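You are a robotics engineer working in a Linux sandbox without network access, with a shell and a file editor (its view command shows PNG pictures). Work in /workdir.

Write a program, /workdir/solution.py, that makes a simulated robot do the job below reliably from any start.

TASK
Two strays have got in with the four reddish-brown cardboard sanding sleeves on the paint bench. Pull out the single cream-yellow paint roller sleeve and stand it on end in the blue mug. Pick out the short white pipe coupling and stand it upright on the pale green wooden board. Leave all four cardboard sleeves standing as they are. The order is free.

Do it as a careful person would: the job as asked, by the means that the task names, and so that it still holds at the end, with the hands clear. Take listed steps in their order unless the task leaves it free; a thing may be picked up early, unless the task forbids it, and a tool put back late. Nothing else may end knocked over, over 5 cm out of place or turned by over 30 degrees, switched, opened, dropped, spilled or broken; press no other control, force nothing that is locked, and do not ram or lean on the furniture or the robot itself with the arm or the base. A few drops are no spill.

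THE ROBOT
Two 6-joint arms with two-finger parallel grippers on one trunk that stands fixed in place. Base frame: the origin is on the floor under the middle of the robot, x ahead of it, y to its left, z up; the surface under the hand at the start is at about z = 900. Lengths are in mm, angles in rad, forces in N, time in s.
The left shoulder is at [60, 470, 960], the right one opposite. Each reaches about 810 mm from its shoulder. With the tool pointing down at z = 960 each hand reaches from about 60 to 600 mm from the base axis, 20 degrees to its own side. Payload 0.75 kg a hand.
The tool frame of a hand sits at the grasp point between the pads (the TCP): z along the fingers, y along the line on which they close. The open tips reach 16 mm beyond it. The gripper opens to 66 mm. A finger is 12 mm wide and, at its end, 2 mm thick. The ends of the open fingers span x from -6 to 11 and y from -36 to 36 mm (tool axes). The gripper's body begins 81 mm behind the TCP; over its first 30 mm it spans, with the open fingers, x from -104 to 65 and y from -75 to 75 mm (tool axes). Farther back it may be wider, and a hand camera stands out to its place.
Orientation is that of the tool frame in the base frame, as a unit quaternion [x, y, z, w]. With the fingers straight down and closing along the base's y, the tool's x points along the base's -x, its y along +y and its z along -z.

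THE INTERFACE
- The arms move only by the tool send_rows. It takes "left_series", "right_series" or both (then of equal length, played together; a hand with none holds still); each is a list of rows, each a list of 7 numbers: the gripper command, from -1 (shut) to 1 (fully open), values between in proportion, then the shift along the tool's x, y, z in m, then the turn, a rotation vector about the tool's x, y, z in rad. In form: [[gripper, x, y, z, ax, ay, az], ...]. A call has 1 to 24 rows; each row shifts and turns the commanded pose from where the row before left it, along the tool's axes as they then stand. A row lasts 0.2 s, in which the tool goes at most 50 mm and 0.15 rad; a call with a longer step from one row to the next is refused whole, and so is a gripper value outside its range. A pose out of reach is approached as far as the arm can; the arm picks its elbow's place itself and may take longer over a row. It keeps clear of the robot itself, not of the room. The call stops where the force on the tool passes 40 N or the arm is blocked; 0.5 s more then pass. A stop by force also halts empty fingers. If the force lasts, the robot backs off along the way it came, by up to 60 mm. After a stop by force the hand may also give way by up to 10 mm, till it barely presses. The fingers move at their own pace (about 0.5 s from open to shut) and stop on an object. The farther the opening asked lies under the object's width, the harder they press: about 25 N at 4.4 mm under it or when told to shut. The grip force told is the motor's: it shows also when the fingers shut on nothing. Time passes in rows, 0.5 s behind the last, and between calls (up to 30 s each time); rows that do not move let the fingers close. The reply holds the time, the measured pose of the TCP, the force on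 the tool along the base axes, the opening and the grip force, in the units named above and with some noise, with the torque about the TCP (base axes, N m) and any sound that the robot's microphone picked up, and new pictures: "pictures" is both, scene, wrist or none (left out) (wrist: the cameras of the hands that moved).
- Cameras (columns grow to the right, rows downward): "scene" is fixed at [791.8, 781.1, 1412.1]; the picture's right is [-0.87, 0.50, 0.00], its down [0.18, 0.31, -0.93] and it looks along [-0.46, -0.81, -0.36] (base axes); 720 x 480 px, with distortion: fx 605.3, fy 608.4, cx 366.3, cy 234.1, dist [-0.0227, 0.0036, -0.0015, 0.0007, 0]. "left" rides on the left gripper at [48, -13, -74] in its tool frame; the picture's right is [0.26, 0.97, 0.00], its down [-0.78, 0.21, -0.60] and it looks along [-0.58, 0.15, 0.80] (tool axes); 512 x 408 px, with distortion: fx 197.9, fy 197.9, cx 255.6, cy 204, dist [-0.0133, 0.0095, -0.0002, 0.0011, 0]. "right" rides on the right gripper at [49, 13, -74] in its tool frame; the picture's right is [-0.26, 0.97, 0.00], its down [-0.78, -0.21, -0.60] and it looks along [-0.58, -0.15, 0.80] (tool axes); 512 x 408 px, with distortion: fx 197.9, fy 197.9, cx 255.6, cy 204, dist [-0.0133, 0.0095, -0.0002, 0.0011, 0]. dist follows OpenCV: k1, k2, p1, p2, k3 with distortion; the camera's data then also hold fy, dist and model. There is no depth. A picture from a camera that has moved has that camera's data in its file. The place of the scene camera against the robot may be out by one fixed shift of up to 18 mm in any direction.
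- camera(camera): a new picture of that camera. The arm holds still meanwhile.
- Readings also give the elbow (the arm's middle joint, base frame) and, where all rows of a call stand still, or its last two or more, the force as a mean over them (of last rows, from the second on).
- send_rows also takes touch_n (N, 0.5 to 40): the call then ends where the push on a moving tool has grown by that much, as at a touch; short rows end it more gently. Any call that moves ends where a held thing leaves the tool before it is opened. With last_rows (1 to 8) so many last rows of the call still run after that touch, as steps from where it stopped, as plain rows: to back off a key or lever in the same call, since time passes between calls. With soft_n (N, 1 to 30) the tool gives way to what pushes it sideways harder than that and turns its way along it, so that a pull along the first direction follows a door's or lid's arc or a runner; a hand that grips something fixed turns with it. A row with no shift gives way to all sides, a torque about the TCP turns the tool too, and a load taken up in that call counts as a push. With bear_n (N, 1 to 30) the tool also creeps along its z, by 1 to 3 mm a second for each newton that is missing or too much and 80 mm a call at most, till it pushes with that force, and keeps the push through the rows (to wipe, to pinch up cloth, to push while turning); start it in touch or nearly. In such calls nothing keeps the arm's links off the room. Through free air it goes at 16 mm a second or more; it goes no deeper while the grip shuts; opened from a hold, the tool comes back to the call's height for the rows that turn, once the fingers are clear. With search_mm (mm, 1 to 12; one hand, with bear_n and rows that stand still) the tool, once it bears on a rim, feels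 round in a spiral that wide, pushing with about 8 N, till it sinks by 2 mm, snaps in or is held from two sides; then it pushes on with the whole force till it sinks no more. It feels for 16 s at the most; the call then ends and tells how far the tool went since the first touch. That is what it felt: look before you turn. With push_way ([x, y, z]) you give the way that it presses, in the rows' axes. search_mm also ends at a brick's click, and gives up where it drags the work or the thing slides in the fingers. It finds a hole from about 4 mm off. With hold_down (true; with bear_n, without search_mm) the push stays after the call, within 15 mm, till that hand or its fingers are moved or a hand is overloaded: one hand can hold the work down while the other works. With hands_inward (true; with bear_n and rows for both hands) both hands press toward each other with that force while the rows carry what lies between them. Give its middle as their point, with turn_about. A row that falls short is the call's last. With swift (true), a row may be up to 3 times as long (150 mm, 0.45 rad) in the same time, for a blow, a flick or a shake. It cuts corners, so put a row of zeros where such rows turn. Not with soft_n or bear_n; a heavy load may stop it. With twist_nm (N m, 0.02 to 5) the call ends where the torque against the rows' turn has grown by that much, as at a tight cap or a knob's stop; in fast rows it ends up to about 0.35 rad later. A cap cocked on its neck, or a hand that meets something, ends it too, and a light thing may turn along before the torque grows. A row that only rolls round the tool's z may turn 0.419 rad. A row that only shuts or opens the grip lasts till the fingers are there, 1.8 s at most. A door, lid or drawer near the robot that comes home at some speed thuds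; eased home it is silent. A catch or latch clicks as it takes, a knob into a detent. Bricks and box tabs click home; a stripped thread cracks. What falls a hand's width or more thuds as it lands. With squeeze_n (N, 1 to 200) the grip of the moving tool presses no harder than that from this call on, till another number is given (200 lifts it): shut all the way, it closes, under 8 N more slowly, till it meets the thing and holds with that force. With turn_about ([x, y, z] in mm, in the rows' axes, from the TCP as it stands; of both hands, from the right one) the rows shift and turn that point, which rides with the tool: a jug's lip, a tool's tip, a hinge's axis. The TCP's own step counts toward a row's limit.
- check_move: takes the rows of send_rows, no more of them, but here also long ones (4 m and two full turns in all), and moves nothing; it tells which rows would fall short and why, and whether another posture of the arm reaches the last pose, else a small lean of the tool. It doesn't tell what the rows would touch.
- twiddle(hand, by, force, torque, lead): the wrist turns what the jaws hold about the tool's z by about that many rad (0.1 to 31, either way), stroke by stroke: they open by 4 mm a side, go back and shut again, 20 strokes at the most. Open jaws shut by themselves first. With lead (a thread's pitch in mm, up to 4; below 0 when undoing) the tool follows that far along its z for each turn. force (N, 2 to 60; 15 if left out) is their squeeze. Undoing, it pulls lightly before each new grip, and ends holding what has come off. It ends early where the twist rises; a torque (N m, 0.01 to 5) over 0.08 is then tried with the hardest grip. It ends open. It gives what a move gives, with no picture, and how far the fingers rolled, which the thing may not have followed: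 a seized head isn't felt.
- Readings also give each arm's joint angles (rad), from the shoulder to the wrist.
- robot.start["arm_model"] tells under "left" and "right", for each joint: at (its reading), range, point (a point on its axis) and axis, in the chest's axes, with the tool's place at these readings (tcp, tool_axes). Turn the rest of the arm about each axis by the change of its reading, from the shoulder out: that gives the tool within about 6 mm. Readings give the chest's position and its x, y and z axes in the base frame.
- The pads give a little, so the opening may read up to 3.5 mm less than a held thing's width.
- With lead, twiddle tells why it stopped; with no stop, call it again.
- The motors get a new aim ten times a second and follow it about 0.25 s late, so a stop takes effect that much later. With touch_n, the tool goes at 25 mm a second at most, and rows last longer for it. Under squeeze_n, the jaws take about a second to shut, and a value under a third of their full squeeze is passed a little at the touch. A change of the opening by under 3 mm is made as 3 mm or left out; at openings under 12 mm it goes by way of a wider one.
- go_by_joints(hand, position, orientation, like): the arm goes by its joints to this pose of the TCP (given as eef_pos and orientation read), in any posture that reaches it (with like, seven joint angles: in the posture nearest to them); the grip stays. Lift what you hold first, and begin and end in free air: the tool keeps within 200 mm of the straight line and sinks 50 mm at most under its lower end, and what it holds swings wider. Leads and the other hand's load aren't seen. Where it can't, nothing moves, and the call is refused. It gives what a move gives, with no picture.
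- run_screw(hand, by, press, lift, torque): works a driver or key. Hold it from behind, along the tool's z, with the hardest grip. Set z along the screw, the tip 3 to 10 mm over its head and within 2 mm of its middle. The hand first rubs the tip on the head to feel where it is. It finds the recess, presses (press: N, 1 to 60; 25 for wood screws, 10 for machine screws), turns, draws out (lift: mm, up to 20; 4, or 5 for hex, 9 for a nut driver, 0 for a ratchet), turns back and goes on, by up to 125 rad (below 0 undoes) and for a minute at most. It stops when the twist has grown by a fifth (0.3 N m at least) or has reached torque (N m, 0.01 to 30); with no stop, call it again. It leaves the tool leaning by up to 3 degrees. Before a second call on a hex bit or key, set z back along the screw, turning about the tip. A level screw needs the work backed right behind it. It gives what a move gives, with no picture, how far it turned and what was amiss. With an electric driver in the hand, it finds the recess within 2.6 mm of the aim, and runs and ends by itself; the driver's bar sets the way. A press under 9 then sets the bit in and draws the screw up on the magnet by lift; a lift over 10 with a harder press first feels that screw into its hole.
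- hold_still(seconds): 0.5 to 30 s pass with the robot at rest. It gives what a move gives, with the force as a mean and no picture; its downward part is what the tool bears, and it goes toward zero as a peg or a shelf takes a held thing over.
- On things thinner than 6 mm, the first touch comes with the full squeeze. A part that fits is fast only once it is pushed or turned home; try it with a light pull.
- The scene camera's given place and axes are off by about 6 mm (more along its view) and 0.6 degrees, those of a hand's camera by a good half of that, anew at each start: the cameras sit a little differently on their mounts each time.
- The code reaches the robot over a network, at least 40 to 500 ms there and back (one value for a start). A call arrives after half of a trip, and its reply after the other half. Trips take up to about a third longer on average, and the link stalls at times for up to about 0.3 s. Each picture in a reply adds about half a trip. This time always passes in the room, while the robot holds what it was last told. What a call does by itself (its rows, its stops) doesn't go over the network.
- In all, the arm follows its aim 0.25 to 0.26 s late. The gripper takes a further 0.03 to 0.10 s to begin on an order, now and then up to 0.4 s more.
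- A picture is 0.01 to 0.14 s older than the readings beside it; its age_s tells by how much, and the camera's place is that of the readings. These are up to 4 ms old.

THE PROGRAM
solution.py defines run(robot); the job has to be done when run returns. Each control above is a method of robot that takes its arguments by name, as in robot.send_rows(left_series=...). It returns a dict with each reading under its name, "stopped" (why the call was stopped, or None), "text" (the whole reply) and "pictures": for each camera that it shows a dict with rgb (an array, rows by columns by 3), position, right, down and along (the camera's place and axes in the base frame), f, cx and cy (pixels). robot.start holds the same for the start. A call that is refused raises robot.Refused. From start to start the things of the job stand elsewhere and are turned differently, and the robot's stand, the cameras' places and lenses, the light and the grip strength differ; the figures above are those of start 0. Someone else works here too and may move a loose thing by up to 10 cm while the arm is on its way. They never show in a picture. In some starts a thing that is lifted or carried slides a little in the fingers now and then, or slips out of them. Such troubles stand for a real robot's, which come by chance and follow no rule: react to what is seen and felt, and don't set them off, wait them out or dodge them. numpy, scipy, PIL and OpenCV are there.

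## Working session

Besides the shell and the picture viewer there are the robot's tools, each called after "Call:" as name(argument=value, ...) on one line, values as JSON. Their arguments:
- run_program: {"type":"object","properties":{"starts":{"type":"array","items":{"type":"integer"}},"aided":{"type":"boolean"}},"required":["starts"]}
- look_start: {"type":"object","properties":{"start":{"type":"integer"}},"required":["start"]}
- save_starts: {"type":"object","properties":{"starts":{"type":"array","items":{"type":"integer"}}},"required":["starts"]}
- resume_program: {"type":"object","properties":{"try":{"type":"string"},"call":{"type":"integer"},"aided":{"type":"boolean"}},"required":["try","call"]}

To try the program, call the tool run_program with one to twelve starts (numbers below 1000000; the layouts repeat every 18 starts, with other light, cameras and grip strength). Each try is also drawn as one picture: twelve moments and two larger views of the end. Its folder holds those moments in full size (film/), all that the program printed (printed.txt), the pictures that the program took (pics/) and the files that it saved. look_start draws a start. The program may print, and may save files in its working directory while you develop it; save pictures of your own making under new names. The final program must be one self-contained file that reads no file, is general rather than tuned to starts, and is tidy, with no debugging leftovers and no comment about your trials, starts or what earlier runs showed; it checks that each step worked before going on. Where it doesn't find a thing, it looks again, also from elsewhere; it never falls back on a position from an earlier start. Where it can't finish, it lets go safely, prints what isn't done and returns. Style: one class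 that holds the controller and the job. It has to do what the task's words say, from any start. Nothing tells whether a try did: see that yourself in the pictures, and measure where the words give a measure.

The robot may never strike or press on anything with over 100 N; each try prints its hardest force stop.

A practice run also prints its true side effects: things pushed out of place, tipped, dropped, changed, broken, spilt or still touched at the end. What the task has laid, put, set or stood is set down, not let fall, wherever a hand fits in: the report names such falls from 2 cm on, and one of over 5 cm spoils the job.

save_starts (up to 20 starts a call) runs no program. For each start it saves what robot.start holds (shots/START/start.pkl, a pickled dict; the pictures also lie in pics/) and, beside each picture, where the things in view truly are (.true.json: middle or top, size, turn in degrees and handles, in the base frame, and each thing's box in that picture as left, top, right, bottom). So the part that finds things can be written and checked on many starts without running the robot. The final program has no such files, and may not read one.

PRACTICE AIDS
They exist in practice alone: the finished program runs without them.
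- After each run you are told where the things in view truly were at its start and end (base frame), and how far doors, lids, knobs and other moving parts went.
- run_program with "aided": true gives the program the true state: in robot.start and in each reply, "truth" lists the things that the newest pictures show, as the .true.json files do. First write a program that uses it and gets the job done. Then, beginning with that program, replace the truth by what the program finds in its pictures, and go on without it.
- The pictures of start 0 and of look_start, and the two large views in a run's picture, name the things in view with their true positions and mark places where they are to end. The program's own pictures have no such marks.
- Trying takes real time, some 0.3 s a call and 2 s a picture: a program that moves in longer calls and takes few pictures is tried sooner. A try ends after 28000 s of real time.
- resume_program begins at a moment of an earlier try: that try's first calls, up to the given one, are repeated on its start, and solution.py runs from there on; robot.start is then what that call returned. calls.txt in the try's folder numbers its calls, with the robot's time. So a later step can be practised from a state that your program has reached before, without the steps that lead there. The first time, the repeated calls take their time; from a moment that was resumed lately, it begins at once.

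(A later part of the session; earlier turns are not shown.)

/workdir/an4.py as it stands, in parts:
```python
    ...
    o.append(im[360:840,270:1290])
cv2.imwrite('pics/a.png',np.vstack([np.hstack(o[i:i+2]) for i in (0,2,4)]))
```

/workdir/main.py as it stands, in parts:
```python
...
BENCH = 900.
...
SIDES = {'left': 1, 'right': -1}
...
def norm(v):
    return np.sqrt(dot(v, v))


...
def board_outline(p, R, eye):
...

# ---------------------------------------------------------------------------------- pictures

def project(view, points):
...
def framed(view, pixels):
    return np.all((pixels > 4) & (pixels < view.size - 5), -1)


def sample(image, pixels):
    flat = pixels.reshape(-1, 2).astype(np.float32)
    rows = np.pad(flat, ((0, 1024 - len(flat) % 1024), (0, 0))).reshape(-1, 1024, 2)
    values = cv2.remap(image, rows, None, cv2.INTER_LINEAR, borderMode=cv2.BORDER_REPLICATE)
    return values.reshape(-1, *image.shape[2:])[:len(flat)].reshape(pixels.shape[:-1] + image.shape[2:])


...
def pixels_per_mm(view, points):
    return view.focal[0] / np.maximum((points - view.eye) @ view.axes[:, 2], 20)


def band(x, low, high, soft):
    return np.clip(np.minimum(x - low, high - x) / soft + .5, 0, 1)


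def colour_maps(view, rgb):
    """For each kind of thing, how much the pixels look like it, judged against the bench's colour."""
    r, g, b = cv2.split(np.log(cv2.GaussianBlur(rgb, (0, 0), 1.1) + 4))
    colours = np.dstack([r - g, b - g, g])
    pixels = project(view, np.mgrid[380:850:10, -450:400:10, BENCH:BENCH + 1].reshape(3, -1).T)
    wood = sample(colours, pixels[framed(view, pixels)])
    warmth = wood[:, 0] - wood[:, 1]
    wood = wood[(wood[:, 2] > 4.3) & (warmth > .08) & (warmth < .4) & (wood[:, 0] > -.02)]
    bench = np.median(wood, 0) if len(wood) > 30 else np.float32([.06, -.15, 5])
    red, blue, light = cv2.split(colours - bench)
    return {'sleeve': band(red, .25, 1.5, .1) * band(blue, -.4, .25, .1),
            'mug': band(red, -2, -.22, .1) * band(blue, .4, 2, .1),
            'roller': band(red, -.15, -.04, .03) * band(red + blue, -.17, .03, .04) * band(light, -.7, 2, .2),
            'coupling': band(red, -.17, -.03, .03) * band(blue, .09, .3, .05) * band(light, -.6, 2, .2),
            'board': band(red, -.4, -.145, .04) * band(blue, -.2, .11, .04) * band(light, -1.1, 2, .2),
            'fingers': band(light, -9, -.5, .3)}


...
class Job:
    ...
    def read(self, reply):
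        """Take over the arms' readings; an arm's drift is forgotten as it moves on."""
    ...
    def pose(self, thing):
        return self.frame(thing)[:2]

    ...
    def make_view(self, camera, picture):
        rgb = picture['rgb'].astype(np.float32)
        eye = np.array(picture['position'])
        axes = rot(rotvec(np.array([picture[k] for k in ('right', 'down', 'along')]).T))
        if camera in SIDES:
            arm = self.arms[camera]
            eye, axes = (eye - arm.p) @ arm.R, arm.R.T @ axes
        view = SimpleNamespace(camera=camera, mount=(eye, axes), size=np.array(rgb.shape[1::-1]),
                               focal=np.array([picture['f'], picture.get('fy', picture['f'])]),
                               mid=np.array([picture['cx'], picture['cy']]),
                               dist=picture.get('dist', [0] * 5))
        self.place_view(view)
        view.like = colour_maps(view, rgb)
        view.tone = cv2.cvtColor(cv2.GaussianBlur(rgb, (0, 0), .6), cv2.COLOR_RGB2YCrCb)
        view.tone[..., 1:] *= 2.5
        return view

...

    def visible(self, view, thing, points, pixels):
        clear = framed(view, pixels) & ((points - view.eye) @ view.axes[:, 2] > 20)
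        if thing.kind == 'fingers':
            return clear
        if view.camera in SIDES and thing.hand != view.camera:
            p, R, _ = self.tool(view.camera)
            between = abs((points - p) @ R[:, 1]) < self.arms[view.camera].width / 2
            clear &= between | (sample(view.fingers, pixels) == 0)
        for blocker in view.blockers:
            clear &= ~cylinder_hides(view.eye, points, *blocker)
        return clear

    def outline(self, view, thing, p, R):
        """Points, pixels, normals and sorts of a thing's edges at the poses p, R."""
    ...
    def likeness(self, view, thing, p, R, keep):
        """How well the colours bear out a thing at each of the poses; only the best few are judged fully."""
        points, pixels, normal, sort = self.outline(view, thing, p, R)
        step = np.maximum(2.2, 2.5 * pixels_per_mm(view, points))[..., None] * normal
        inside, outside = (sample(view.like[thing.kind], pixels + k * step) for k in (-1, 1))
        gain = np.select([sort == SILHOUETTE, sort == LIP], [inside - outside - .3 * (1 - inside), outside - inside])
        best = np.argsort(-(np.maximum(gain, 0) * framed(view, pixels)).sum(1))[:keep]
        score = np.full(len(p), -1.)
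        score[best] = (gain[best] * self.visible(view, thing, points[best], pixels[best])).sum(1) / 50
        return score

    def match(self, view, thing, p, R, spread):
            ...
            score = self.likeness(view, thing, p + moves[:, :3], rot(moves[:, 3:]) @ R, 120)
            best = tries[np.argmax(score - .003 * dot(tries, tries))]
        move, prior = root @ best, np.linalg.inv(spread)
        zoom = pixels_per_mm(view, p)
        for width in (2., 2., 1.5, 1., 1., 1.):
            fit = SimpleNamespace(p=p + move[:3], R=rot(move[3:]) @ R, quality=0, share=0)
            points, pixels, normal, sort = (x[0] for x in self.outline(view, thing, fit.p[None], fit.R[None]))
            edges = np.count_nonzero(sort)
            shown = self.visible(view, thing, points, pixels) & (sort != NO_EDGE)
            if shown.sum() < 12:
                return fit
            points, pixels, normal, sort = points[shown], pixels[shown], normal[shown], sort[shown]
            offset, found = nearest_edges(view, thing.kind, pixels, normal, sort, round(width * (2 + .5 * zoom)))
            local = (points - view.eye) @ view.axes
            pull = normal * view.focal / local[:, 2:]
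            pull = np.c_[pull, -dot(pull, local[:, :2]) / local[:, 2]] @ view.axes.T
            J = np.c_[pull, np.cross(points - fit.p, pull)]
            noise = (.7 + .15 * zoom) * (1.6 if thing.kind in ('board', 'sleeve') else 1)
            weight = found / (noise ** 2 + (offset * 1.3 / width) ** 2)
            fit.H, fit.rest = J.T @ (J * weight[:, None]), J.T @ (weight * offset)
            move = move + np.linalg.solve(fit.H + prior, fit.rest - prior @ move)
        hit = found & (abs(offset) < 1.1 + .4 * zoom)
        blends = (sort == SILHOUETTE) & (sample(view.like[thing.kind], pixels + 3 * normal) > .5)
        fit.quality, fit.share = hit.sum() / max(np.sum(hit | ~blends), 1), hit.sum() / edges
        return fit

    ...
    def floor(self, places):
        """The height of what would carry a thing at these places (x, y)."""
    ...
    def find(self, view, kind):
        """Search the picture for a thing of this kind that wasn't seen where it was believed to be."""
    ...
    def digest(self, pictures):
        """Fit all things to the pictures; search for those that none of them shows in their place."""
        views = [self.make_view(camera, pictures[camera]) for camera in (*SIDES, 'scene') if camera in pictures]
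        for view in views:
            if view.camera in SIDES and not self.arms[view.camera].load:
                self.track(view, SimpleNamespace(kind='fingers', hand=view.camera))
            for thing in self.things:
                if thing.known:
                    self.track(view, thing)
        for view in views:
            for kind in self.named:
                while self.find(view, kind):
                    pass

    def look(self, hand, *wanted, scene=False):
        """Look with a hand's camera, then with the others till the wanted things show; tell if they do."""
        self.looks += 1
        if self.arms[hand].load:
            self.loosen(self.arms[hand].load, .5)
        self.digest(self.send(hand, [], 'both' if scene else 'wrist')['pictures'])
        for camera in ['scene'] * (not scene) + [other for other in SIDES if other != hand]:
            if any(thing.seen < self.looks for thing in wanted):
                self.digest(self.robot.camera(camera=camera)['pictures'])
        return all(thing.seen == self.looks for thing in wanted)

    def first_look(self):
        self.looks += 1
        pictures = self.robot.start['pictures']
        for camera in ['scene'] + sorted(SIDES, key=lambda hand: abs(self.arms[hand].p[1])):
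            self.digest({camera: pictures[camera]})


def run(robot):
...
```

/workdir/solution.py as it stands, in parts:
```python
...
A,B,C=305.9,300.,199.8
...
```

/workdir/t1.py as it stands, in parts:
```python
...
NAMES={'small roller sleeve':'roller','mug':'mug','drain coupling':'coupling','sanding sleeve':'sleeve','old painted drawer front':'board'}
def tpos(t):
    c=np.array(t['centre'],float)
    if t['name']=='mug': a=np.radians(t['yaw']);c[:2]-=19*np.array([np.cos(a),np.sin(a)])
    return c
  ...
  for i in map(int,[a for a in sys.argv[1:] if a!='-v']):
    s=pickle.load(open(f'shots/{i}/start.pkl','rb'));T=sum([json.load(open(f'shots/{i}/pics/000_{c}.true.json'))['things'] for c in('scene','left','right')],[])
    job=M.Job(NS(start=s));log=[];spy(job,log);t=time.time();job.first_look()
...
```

```bash
cd /workdir; python3 t1.py -v 6 9 11 32 34 45 10 30 39 52 55 33 | cut -c1-700; cat > t2.py <<'E'
from t1 import *
# crops: picture + like map for kind, for scene and the nearer hand
rows=[]
for a in sys.argv[1:]:
    i,kind=a.split(':');i=int(i);s=pickle.load(open(f'shots/{i}/start.pkl','rb'));job=M.Job(NS(start=s));o=[]
    T=sum([json.load(open(f'shots/{i}/pics/000_{c}.true.json'))['things'] for c in('scene','left','right')],[]);c=[tpos(t) for t in T if NAMES.get(t['name'])==kind][0]
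    for cam in('scene',min(M.SIDES,key=lambda h:abs(job.arms[h].p[1]))):
        v=job.make_view(cam,s['pictures'][cam]);u=M.project(v,c);r=int(M.pixels_per_mm(v,c)*(190 if kind=='board' else 100))
        for im in(s['pictures'][cam]['rgb'][...,::-1].copy(),cv2.cvtColor((v.like[kind]*255).astype(np.uint8),cv2.COLOR_GRAY2BGR)):
            o.append(cv2.resize(cv2.getRectSubPix(im,(2*r,2*r),tuple(map(float,u))),(200,200),interpolation=cv2.INTER_CUBIC))
    o=np.hstack(o);cv2.putText(o,a,(3,14),0,.5,(0,255,255));rows.append(o)
if len(rows)%2: rows.append(rows[0]*0)
cv2.imwrite('pics/a.png',np.vstack([np.hstack(rows[i:i+2]) for i in range(0,len(rows),2)]))
E
python3 t2.py 6:board 9:board 11:board 32:board 34:board 45:board 10:mug 30:mug 39:mug 52:roller 55:mug 33:coupling
```

```text
6 1.1s mu 1,-2 | ro -0,-3 | bo -- | co 0,-5 | sl -1,-4 | sl -2,-7 | sl -0,-3 | sl -1,-5
     s:mu* 0.83/0.83/14 s:ro* 0.85/0.69/3 s:bo* 0.86/0.86/48 s:bo* 0.95/0.95/72 s:bo* 0.89/0.89/57 s:co* 0.95/0.83/0 s:sl* 0.97/0.97/4 s:sl* 1.00/0.89/2 s:sl* 0.95/0.94/3 s:sl* 1.00/0.55/2 r:fi 1.00/1.00/6 r:mu 0.89/0.86/2 r:ro 0.96/0.60/7 r:co 0.96/0.29/1 r:sl 0.78/0.75/7 r:sl 0.78/0.55/11 r:sl 1.00/0.31/0 l:fi 1.00/1.00/0 l:bo* 0.94/0.29/-
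9 1.0s mu 3,-9 | ro 2,-9 | bo -- | co 3,-11 | sl 2,-10 | sl 1,-12 | sl 2,-10 | sl 3,-9
     s:mu* 0.73/0.55/2 s:ro* 0.91/0.82/5 s:bo* 0.84/0.84/113 s:bo* 0.66/0.66/- s:bo* 0.49/0.39/- s:co* 0.35/0.28/- s:co* 0.86/0.86/2 s:sl* 0.97/0.92/8 s:sl* 0.96/0.69/3 s:sl* 1.00/0.71/3 s:sl* 1.00/0.75/2 r:fi 1.00/0.98/2 r:mu 0.81/0.67/6 r:ro 0.99/0.99/8 r:sl 0.85/0.63/6 r:sl 0.90/0.68/3 r:sl 0.92/0.92/6 r:sl 0.85/0.54/3 l:fi 1.00/1.00/3
11 1.1s mu -2,-2 | ro -0,-3 | bo -- | co -0,-4 | sl 0,-6 | sl -1,-5 | sl -0,-7 | sl 1,-11
     s:mu* 0.83/0.59/4 s:ro* 0.98/0.98/7 s:bo* 0.35/0.34/- s:bo* 0.55/0.55/- s:bo* 0.52/0.52/- s:co* 0.86/0.86/3 s:sl* 1.00/1.00/4 s:sl* 1.00/0.89/5 s:sl* 1.00/0.95/4 s:sl* 0.98/0.78/2 r:fi 0.98/0.98/4 r:mu 0.91/0.67/5 r:ro 0.98/0.52/6 r:sl 1.00/0.35/2 r:sl 0.95/0.95/5 r:sl 0.98/0.98/4 l:fi 1.00/1.00/3
32 1.1s mu 4,0 | ro 4,3 | bo -- | co -- | sl 4,5 | sl 4,6 | sl 8,11 | sl 11,15
     s:mu* 0.91/0.91/8 s:ro* 0.82/0.82/1 s:bo* 0.38/0.38/- s:co* 0.33/0.28/- s:co* 0.34/0.29/- s:co* 0.27/0.20/- s:sl* 0.98/0.94/2 s:sl* 0.96/0.80/2 s:sl* 0.96/0.77/3 s:sl* 0.88/0.69/8 l:fi 1.00/1.00/1 l:bo* 0.94/0.29/- l:co* 0.29/0.20/- l:co* 0.28/0.14/- l:co* 0.42/0.38/- r:fi 1.00/0.92/1
34 1.0s mu -2,2 | ro -4,1 | bo 19,43 | co -5,-3 | sl -6,-1 | sl -5,-1 | sl -6,-4 | sl -6,-1
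     s:mu* 0.79/0.79/6 s:ro* 0.81/0.67/4 s:bo* 0.67/0.62/- s:bo* 0.79/0.46/6 s:co* 0.44/0.36/- s:co* 0.34/0.28/- s:co* 0.41/0.29/- s:sl* 1.00/1.00/3 s:sl* 1.00/1.00/6 s:sl* 0.98/0.74/2 s:sl* 1.00/0.65/5 l:fi 1.00/1.00/10 l:mu 0.95/0.33/2 l:bo 0.33/0.23/- l:sl 0.83/0.60/4 l:sl 0.97/0.97/3 l:sl 0.95/0.94/2 l:co* 0.79/0.79/5 r:fi 1.00/1.00/4 r:mu 0.46/0.19/-
45 1.1s mu 1,2 | ro -3,1 | bo 37,-42 | co -3,2 | sl -7,5 | sl -6,6 | sl -4,4 | sl -4,4
     s:ro* 0.91/0.91/1 s:bo* 0.89/0.43/0 s:co* 0.92/0.92/2 s:sl* 0.98/0.97/3 s:sl* 1.00/1.00/2 s:sl* 1.00/0.95/1 s:sl* 1.00/0.72/1 l:fi 1.00/0.92/7 l:bo 0.87/0.36/6 l:co 0.87/0.87/3 l:sl 0.98/0.98/3 l:sl 1.00/0.20/- l:sl 1.00/0.57/1 r:fi 0.98/0.98/4 r:ro 0.98/0.98/4 r:sl 0.94/0.45/2 r:sl 0.96/0.71/2 r:sl 0.95/0.57/4 r:sl 0.88/0.55/4 r:mu* 0.88/0.88/18
10 1.1s mu -- | ro -6,-4 | bo -7,-9 | co -4,-2 | sl -9,-2 | sl -8,2 | sl -5,-1 | sl -7,2
     s:ro* 0.81/0.81/2 s:bo* 0.95/0.95/1 s:co* 0.87/0.87/2 s:sl* 0.97/0.97/0 s:sl* 0.98/0.98/0 s:sl* 0.97/0.94/1 s:sl* 1.00/0.74/0 l:fi 1.00/0.98/4 l:bo 1.00/0.84/6 l:co 0.91/0.51/3 l:sl 0.97/0.97/2 l:sl 0.00/0.00/- l:sl 0.93/0.58/3 l:mu* 0.14/0.14/- l:mu* 0.27/0.27/- l:mu* 0.27/0.26/- r:fi 1.00/0.98/10 r:mu* 0.31/0.29/-
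30 1.0s mu -- | ro -5,-4 | bo -5,-11 | co -4,-6 | sl -7,-8 | sl -6,-6 | sl -8,-6 | sl -7,-4
     s:mu* 0.65/0.64/- s:mu* 0.34/0.29/- s:mu* 0.36/0.31/- s:ro* 0.70/0.70/- s:ro* 0.67/0.67/- s:ro* 0.87/0.87/5 s:bo* 0.84/0.84/2 s:co* 0.91/0.91/2 s:sl* 1.00/0.89/3 s:sl* 0.96/0.85/3 s:sl* 0.96/0.77/1 s:sl* 1.00/0.63/1 l:fi 1.00/1.00/1 l:ro 1.00/0.37/2 l:bo 0.98/0.79/4 l:co 0.99/0.99/4 l:sl 0.95/0.95/5 l:sl 0.97/0.95/4 l:sl 0.96/0.69/3 r:fi 0.96/0.90/1 r:mu* 0.00/0.00/-
39 0.9s mu -- | ro -4,-0 | bo -2,-3 | co -5,-3 | sl -7,-2 | sl -6,-4 | sl -5,-1 | sl -6,-2
     s:mu* 0.71/0.71/- s:mu* 0.24/0.22/- s:mu* 0.71/0.71/- s:ro* 0.97/0.97/2 s:bo* 1.00/1.00/4 s:co* 0.97/0.97/4 s:sl* 0.98/0.98/3 s:sl* 0.98/0.98/5 s:sl* 0.80/0.66/5 s:sl* 0.97/0.89/4 l:fi 1.00/1.00/1 l:bo 0.95/0.71/6 l:co 0.93/0.93/1 l:sl 0.91/0.65/2 l:sl 0.97/0.97/3 l:sl 0.95/0.29/0 l:sl 0.96/0.83/3 l:mu* 0.29/0.28/- l:mu* 0.30/0.28/- l:mu* 0.22/0.21/- r:fi 1.00/0.92/2
52 1.4s mu -- | ro -- | bo -8,-9 | co -6,-4 | sl -9,-1 | sl -7,4 | sl -9,-5 | sl -8,-2
     s:ro* 0.36/0.26/- s:ro* 0.52/0.36/- s:ro* 0.36/0.26/- s:bo* 1.00/1.00/0 s:sl* 0.95/0.95/1 s:sl* 1.00/0.91/1 s:sl* 0.91/0.91/5 s:sl* 1.00/0.72/2 l:fi 1.00/1.00/2 l:bo 1.00/0.86/9 l:sl 0.92/0.68/3 l:sl 0.95/0.95/3 l:sl 0.98/0.98/3 l:mu* 0.95/0.31/- l:co* 0.97/0.97/5 r:fi 0.98/0.98/1 r:mu* 0.56/0.17/-
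55 0.8s mu -- | ro 6,-9 | bo 4,-12 | co 6,-9 | sl 4,-8 | sl 5,-5 | sl 3,-9 | sl 3,-6
     s:mu* 0.55/0.55/- s:mu* 0.62/0.62/- s:mu* 0.50/0.50/- s:ro* 0.72/0.72/3 s:bo* 1.00/1.00/2 s:co* 0.92/0.92/1 s:sl* 1.00/0.98/1 s:sl* 1.00/0.91/1 s:sl* 0.98/0.97/4 s:sl* 1.00/0.80/1 l:fi 1.00/1.00/3 l:bo 0.00/0.00/- l:mu* 0.25/0.24/- l:mu* 0.20/0.19/- r:fi 0.98/0.85/3
33 1.2s mu 4,-5 | ro 2,-4 | bo -0,-5 | co -- | sl -3,-1 | sl -1,-2 | sl -0,-2 | sl -3,-2
     s:mu* 0.97/0.97/7 s:ro* 0.72/0.72/4 s:bo* 0.96/0.96/1 s:co* 0.70/0.70/- s:co* 0.63/0.63/- s:co* 0.71/0.71/- s:sl* 0.98/0.97/2 s:sl* 1.00/0.98/1 s:sl* 0.96/0.85/1 s:sl* 0.77/0.75/3 r:fi 1.00/1.00/1 r:mu 0.81/0.76/5 r:ro 1.00/0.70/6 r:bo 0.93/0.25/1 r:sl 0.93/0.78/6 r:co* 0.27/0.26/- r:co* 0.32/0.30/- l:fi 1.00/1.00/2 l:co* 0.22/0.14/- l:co* 0.27/0.17/- l:co* 0.20/0.13/-
```

View /workdir/pics/a.png

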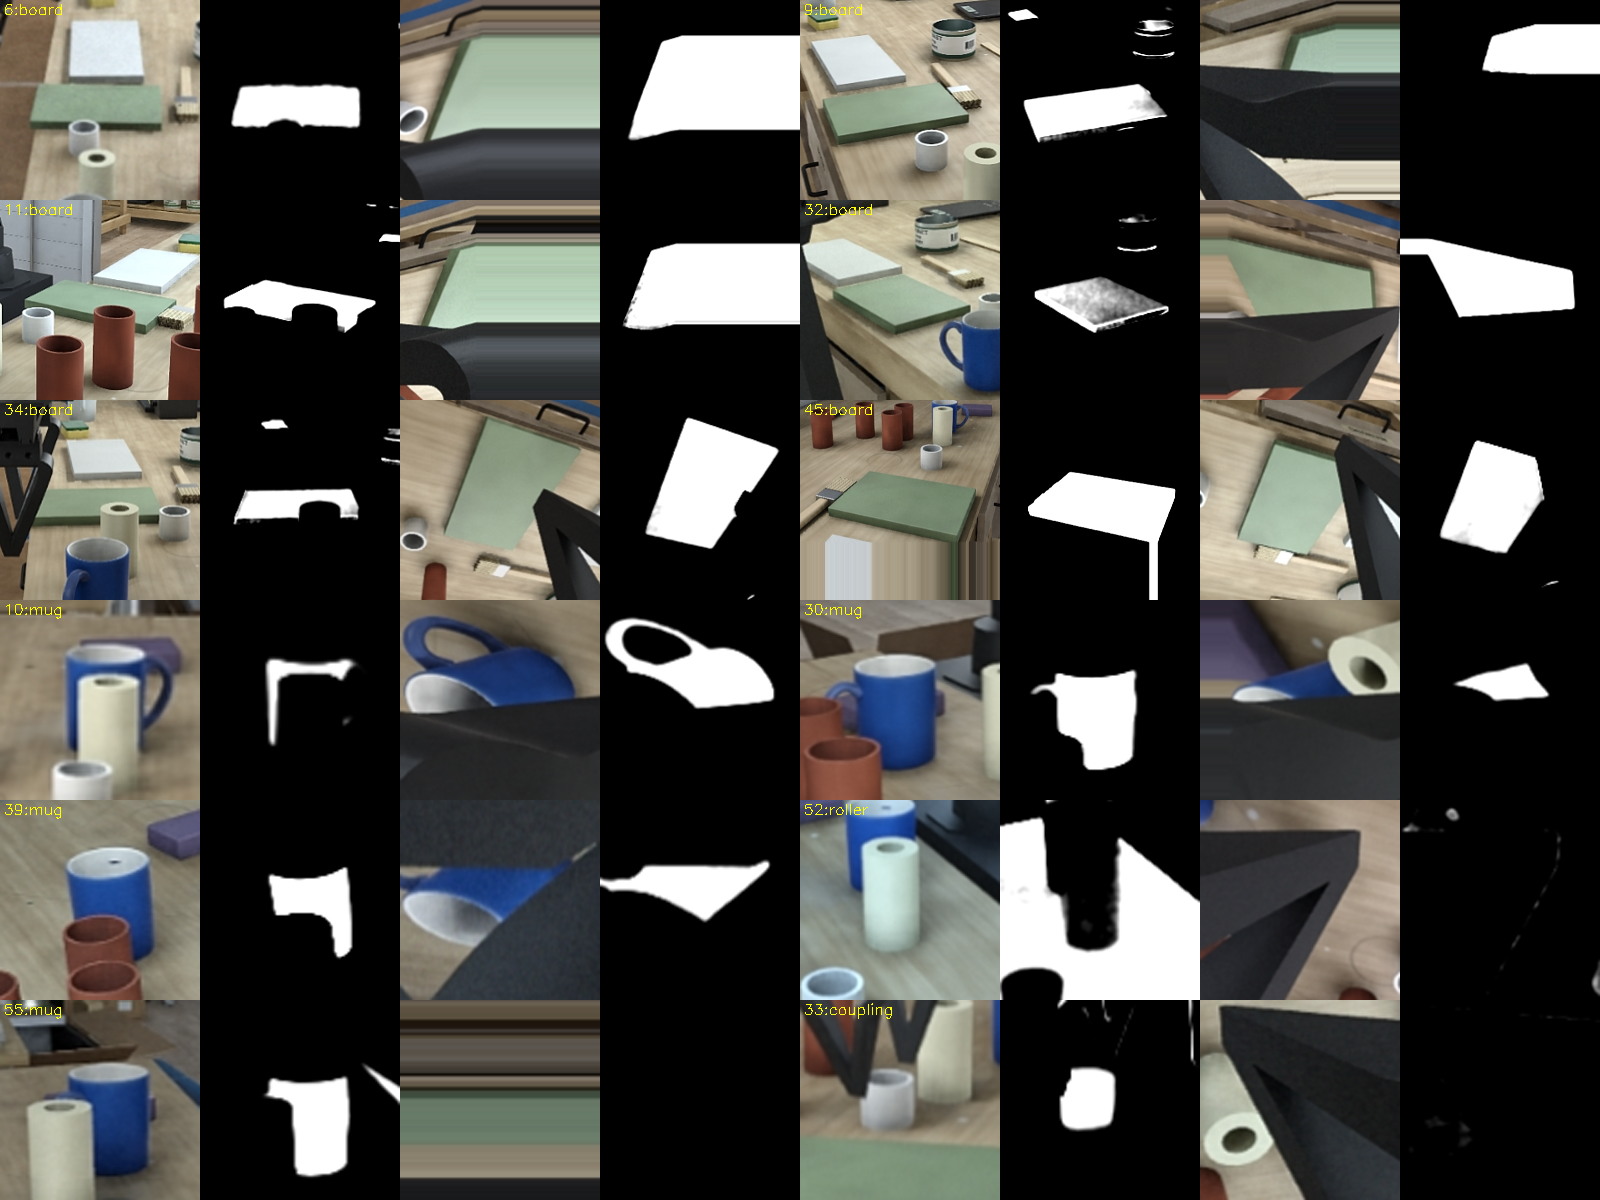

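```bash
cd /workdir; cat > t3.py <<'E'
from t1 import *
np.set_printoptions(precision=2)
def cols(rgb):
    r,g,b=cv2.split(np.log(cv2.GaussianBlur(rgb.astype(np.float32),(0,0),1.1)+4));return np.dstack([r-g,b-g,g])
G=np.mgrid[380:850:10,-450:400:10,900:901].reshape(3,-1).T
def mode(w):
    w=w[w[:,2]>np.percentile(w[:,2],90)-.7];c=np.median(w,0)
    for i in range(5): c=np.median(w[np.linalg.norm(w[:,:2]-c[:2],axis=1)<.07],0)
    return c
R={'scene':[],'hand':[]};B={'top':[],'side':[]}
for i in range(58):
    s=pickle.load(open(f'shots/{i}/start.pkl','rb'));job=M.Job(NS(start=s));job.first_look()
    for cam in('scene','left','right'):
        v=job.make_view(cam,s['pictures'][cam]);C=cols(s['pictures'][cam]['rgb']);u=M.project(v,G);ok=job.visible(v,NS(kind='x',hand=None),G,u);w=M.sample(C,u[ok])
        c=mode(w) if len(w)>20 else np.zeros(3);R['scene' if cam=='scene' else 'hand'].append(np.r_[c,len(w),i])
        b=job.named['board']
        if b.known and i not in(34,45) and cam=='scene':
            p,Rb=job.pose(b);P,_,O,_=(x[0] for x in M.board_outline(p[None],Rb[None],v.eye));f=P[:,2]<905
            for k,Q in(('side',P[f]+[0,0,9]),('top',(P-O*15)*[1,1,0]+[0,0,918])):
                u=M.project(v,Q);ok=job.visible(v,b,Q,u)
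                if ok.sum()>5:B[k]+=list(M.sample(C,u[ok])-c)
for k in R: A=np.array(R[k]);print(k,np.percentile(A,[0,2,10,50,90,98,100],axis=0))
A=np.array(R['hand']);print(A[np.argsort(A[:,0]-A[:,1])][[0,1,2,3,-2,-1]])
for k in B: print(k,np.percentile(B[k],[2,5,20,50,80,95,98],axis=0))
for d in('005_start0','005_start9'):
  for h,p,Rr,r in pickle.load(open(f'runs/{d}/log.pkl','rb'))[1:]:
    if h=='right' and h in r['pictures']:
        job=M.Job(NS(start=r));v=job.make_view(h,r['pictures'][h]);C=cols(r['pictures'][h]['rgb']);u=M.project(v,G);ok=job.visible(v,NS(kind='x',hand=None),G,u);print(mode(M.sample(C,u[ok])),end='')
  print()
E
python3 t3.py
```

```text
scene [[  -0.05   -0.21    4.86 1500.      0.  ]
 [   0.02   -0.2     4.9  1603.72    1.14]
 [   0.03   -0.18    4.93 2397.7     5.7 ]
 [   0.06   -0.15    5.05 2866.5    28.5 ]
 [   0.1    -0.12    5.15 3109.9    51.3 ]
 [   0.12   -0.08    5.23 3206.26   55.86]
 [   0.14   -0.07    5.27 3317.     57.  ]]
hand [[  -0.15   -0.23    0.      0.      0.  ]
 [  -0.01   -0.2     0.      2.3     1.  ]
 [   0.01   -0.17    4.86  280.      5.5 ]
 [   0.06   -0.13    5.11  862.     28.5 ]
 [   0.1    -0.09    5.26 1501.5    51.5 ]
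 [   0.14    0.      5.3  1618.3    56.  ]
 [   0.16    0.03    5.38 1725.     57.  ]]
[[  -0.03    0.03    5.3   495.     53.  ]
 [   0.      0.      0.      9.      1.  ]
 [   0.      0.      0.     12.      7.  ]
 [   0.      0.      0.      2.      3.  ]
 [   0.14   -0.21    4.83  654.     16.  ]
 [   0.13   -0.23    5.12 1506.      5.  ]]
top [[-0.23 -0.04 -0.08]
 [-0.23 -0.03 -0.05]
 [-0.22 -0.02 -0.  ]
 [-0.21 -0.01  0.04]
 [-0.2   0.01  0.09]
 [-0.18  0.04  0.14]
 [-0.17  0.04  0.17]]
side [[-0.26 -0.17 -0.89]
 [-0.24 -0.16 -0.78]
 [-0.22 -0.14 -0.59]
 [-0.2  -0.11 -0.45]
 [-0.17 -0.06 -0.26]
 [-0.13 -0.02 -0.07]
 [-0.11  0.   -0.  ]]
[ 0.04 -0.07  5.13][ 0.05 -0.1   4.97][ 0.03 -0.08  4.96][ 0.05 -0.1   4.87][ 0.04 -0.08  4.9 ][ 0.05 -0.1   4.87][ 0.04 -0.07  5.02][ 0.05 -0.11  4.87][ 0.05 -0.11  4.89][ 0.05 -0.11  4.86][ 0.05 -0.11  4.85][ 0.05 -0.11  4.88][ 0.04 -0.07  5.1 ][ 0.05 -0.1   4.88]
[ 0.05 -0.15  5.05][ 0.04 -0.13  5.15][ 0.06 -0.16  4.89][ 0.05 -0.14  5.04][ 0.05 -0.15  4.97][ 0.06 -0.16  4.96][ 0.05 -0.15  4.99][ 0.03 -0.09  5.27][ 0.05 -0.14  5.03][ 0.06 -0.16  5.03][ 0.05 -0.15  5.09][ 0.04 -0.13  5.03][ 0.04 -0.13  5.08][ 0.05 -0.15  5.06]
```

```bash
cd /workdir; python3 - <<'E'
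s=open('main.py').read()
a=s.index('def colour_maps');b=s.index('    red, blue, light = cv2.split(colours - bench)')
s=s[:a]+'''def colour_maps(rgb, bare):
    """For each kind of thing, how much the pixels look like it, judged against those of the bare bench."""
    r, g, b = cv2.split(np.log(cv2.GaussianBlur(rgb, (0, 0), 1.1) + 4))
    colours = np.dstack([r - g, b - g, g])
    wood, bench = sample(colours, bare), np.float32([.06, -.145, 5.05])
    for window in (.1, .07, .05, .04, .04):
        weight = np.exp(-.5 * np.sum(((wood - bench) / [window, window, .4]) ** 2, 1))
        bench = np.float32((weight @ wood + 2 * bench) / (weight.sum() + 2))
'''+s[b:]
s=s.replace("band(red, -.4, -.145, .04) * band(blue, -.2, .11, .04) * band(light, -1.1, 2, .2)","band(red, -.45, -.125, .04) * band(blue, -.3, .12, .04) * band(light, -1.3, 2, .2)")
s=s.replace('''        view.like = colour_maps(view, rgb)
''','''        bench = np.mgrid[350:850:10, -450:400:10, BENCH:BENCH + 1].reshape(3, -1).T
        pixels = project(view, bench)
        bare = self.visible(view, bench, pixels) & (self.floor(bench[:, :2]) == BENCH)
        view.like = colour_maps(rgb, pixels[bare])
''')
s=s.replace('''    def visible(self, view, thing, points, pixels):
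        clear = framed(view, pixels) & ((points - view.eye) @ view.axes[:, 2] > 20)
        if thing.kind == 'fingers':
            return clear
        if view.camera in SIDES and thing.hand != view.camera:
''','''    def visible(self, view, points, pixels, hand=None):
        """Which points show in the picture; nothing hides those that ride on the camera's own hand."""
        clear = framed(view, pixels) & ((points - view.eye) @ view.axes[:, 2] > 20)
        if view.camera in SIDES and hand != view.camera:
''')
s=s.replace('''"""Which points show in the picture; nothing hides those that ride on the camera's own hand."""''','''"""Which points, riding on a hand or on none, show in the picture."""''')
s=s.replace("self.visible(view, thing, points[best], pixels[best])","self.visible(view, points[best], pixels[best], thing.hand)").replace("self.visible(view, thing, points, pixels)","self.visible(view, points, pixels, thing.hand)")
s=s.replace("step = np.maximum(2.2, 2.5 * pixels_per_mm(view, points))[..., None] * normal","depth = 8 if thing.kind == 'board' else 2.5\n        step = np.maximum(2.2, depth * pixels_per_mm(view, points))[..., None] * normal")
s=s.replace("fit.quality, fit.share = hit.sum() / max(np.sum(hit | ~blends), 1), hit.sum() / edges","judged = hit | ~blends | (thing.kind == 'board')\n        fit.quality, fit.share = hit.sum() / max(judged.sum(), 1), hit.sum() / edges")
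s=s.replace('''            for kind in self.named:
                while self.find(view, kind):
                    pass
''','''            while any([self.find(view, kind) for kind in self.named]):
                pass
''')
s=s.replace("round(width * (2 + .5 * zoom))","round(width * (2 + .5 * zoom + (thing.kind == 'board')))")
open('main.py','w').write(s)
E
python3 t1.py $(seq 0 57) | awk '/--|[0-9][0-9],|,-?[2-9][0-9]/'
```

```text
1 0.8s mu 9,19 | ro 8,18 | bo 7,8 | co 8,13 | sl 3,14 | sl 5,17 | sl 6,15 | sl 6,21
2 1.0s mu -13,8 | ro -14,1 | bo -10,-3 | co -13,0 | sl -17,-0 | sl -14,-4 | sl -16,2 | sl -15,0
3 0.8s mu -20,14 | ro -20,13 | bo -17,9 | co -19,9 | sl -19,9 | sl -19,10 | sl -20,8 | sl -20,10
7 0.7s mu -7,25 | ro -6,17 | bo -6,11 | co -7,13 | sl -8,17 | sl -7,14 | sl -7,16 | sl -7,18
10 1.1s mu -- | ro -6,2 | bo -7,-1 | co -4,2 | sl -9,5 | sl -8,8 | sl -6,5 | sl -7,8
11 1.5s mu -2,-2 | ro -0,-3 | bo -- | co -0,-5 | sl 0,-6 | sl -1,-5 | sl 1,-13 | sl -0,-7
20 2.0s mu -2,-3 | ro -4,-1 | bo -5,-9 | co -6,-4 | sl -10,-3 | sl -6,-2 | sl -10,-7 | sl -8,-4
26 0.8s mu -8,0 | ro -7,1 | bo -4,-3 | co -6,-2 | sl -10,-4 | sl -7,-5 | sl -8,-3 | sl -9,-2
30 1.1s mu -13,-5 | ro -10,-6 | bo -2,-13 | co -5,-6 | sl -15,-13 | sl -12,-11 | sl -13,-15 | sl -13,-10
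32 1.7s mu -8,-4 | ro -9,-1 | bo -11,-1 | co -- | sl -9,1 | sl -11,2 | sl -9,5 | sl -6,8
33 2.1s mu 4,-5 | ro 2,-4 | bo -0,-5 | co -- | sl -3,-1 | sl -1,-2 | sl -0,-2 | sl -3,-2
34 1.4s mu -2,2 | ro -4,1 | bo 19,44 | co -4,-2 | sl -6,-1 | sl -5,-0 | sl -6,-3 | sl -5,-1
41 0.9s mu -- | ro -1,7 | bo -1,6 | co -1,9 | sl -4,8 | sl -3,11 | sl -2,9 | sl -2,12
46 0.8s mu -4,5 | ro -7,2 | bo -8,-0 | co -5,2 | sl -10,3 | sl -8,6 | sl -7,4 | sl -7,4
```

```bash
cd /workdir; python3 - <<'E'
s=open('main.py').read()
s=s.replace('''        self.looks += 1
        pictures = self.robot.start['pictures']
        for camera in ['scene'] + sorted(SIDES, key=lambda hand: abs(self.arms[hand].p[1])):
            self.digest({camera: pictures[camera]})
''','''        pictures = self.robot.start['pictures']
        for camera in ['scene'] + sorted(SIDES, key=lambda hand: abs(self.arms[hand].p[1])):
            self.looks += 1
            self.digest({camera: pictures[camera]})
''')
open('main.py','w').write(s)
E
cat >> t1.py <<'E'
def draw(job,view,kind,f,rgb,hand=None,size=400):
    th=NS(kind=kind,hand=hand);P,U,N,S=(x[0] for x in job.outline(view,th,f.p[None],f.R[None]));U=U[S>0];c=(U.max(0)+U.min(0))/2;r=max((U.max(0)-U.min(0)).max()*.7,20);r=min(r,250);k=size/(2*r);o=[]
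    A=np.array([[k,0,size/2-k*c[0]],[0,k,size/2-k*c[1]]])
    for im in(rgb[...,::-1].copy(),cv2.cvtColor((view.like[kind]*255).astype(np.uint8),cv2.COLOR_GRAY2BGR)):
        im=cv2.warpAffine(im,A,(size,size),flags=cv2.INTER_CUBIC)
        for u in U: cv2.circle(im,tuple(np.round(A@[*u,1]).astype(int).tolist()),1,(0,0,255),-1)
        o.append(im)
    o=np.hstack(o);cv2.putText(o,'%s %s %.2f/%.2f'%(view.camera,kind,f.quality,f.share),(3,14),0,.5,(0,255,255));return o
def sheet(o,n=2):
    o=o+[o[0]*0]*(-len(o)%n);cv2.imwrite('pics/a.png',np.vstack([np.hstack(o[i:i+n]) for i in range(0,len(o),n)]))
E
cat > t4.py <<'E'
from t1 import *
o=[]
for a in sys.argv[1:]:
    i,kind=a.split(':');s=pickle.load(open(f'shots/{i}/start.pkl','rb'));job=M.Job(NS(start=s));m=job.match
    def match(view,thing,p,R,sp):
        f=m(view,thing,p,R,sp)
        if thing.kind==kind:o.append(draw(job,view,kind,f,s['pictures'][view.camera]['rgb'],size=260))
        return f
    job.match=match;job.first_look()
sheet(o[:15],3)
E
python3 t4.py 34:board 11:board
```

```text
(no output)
```

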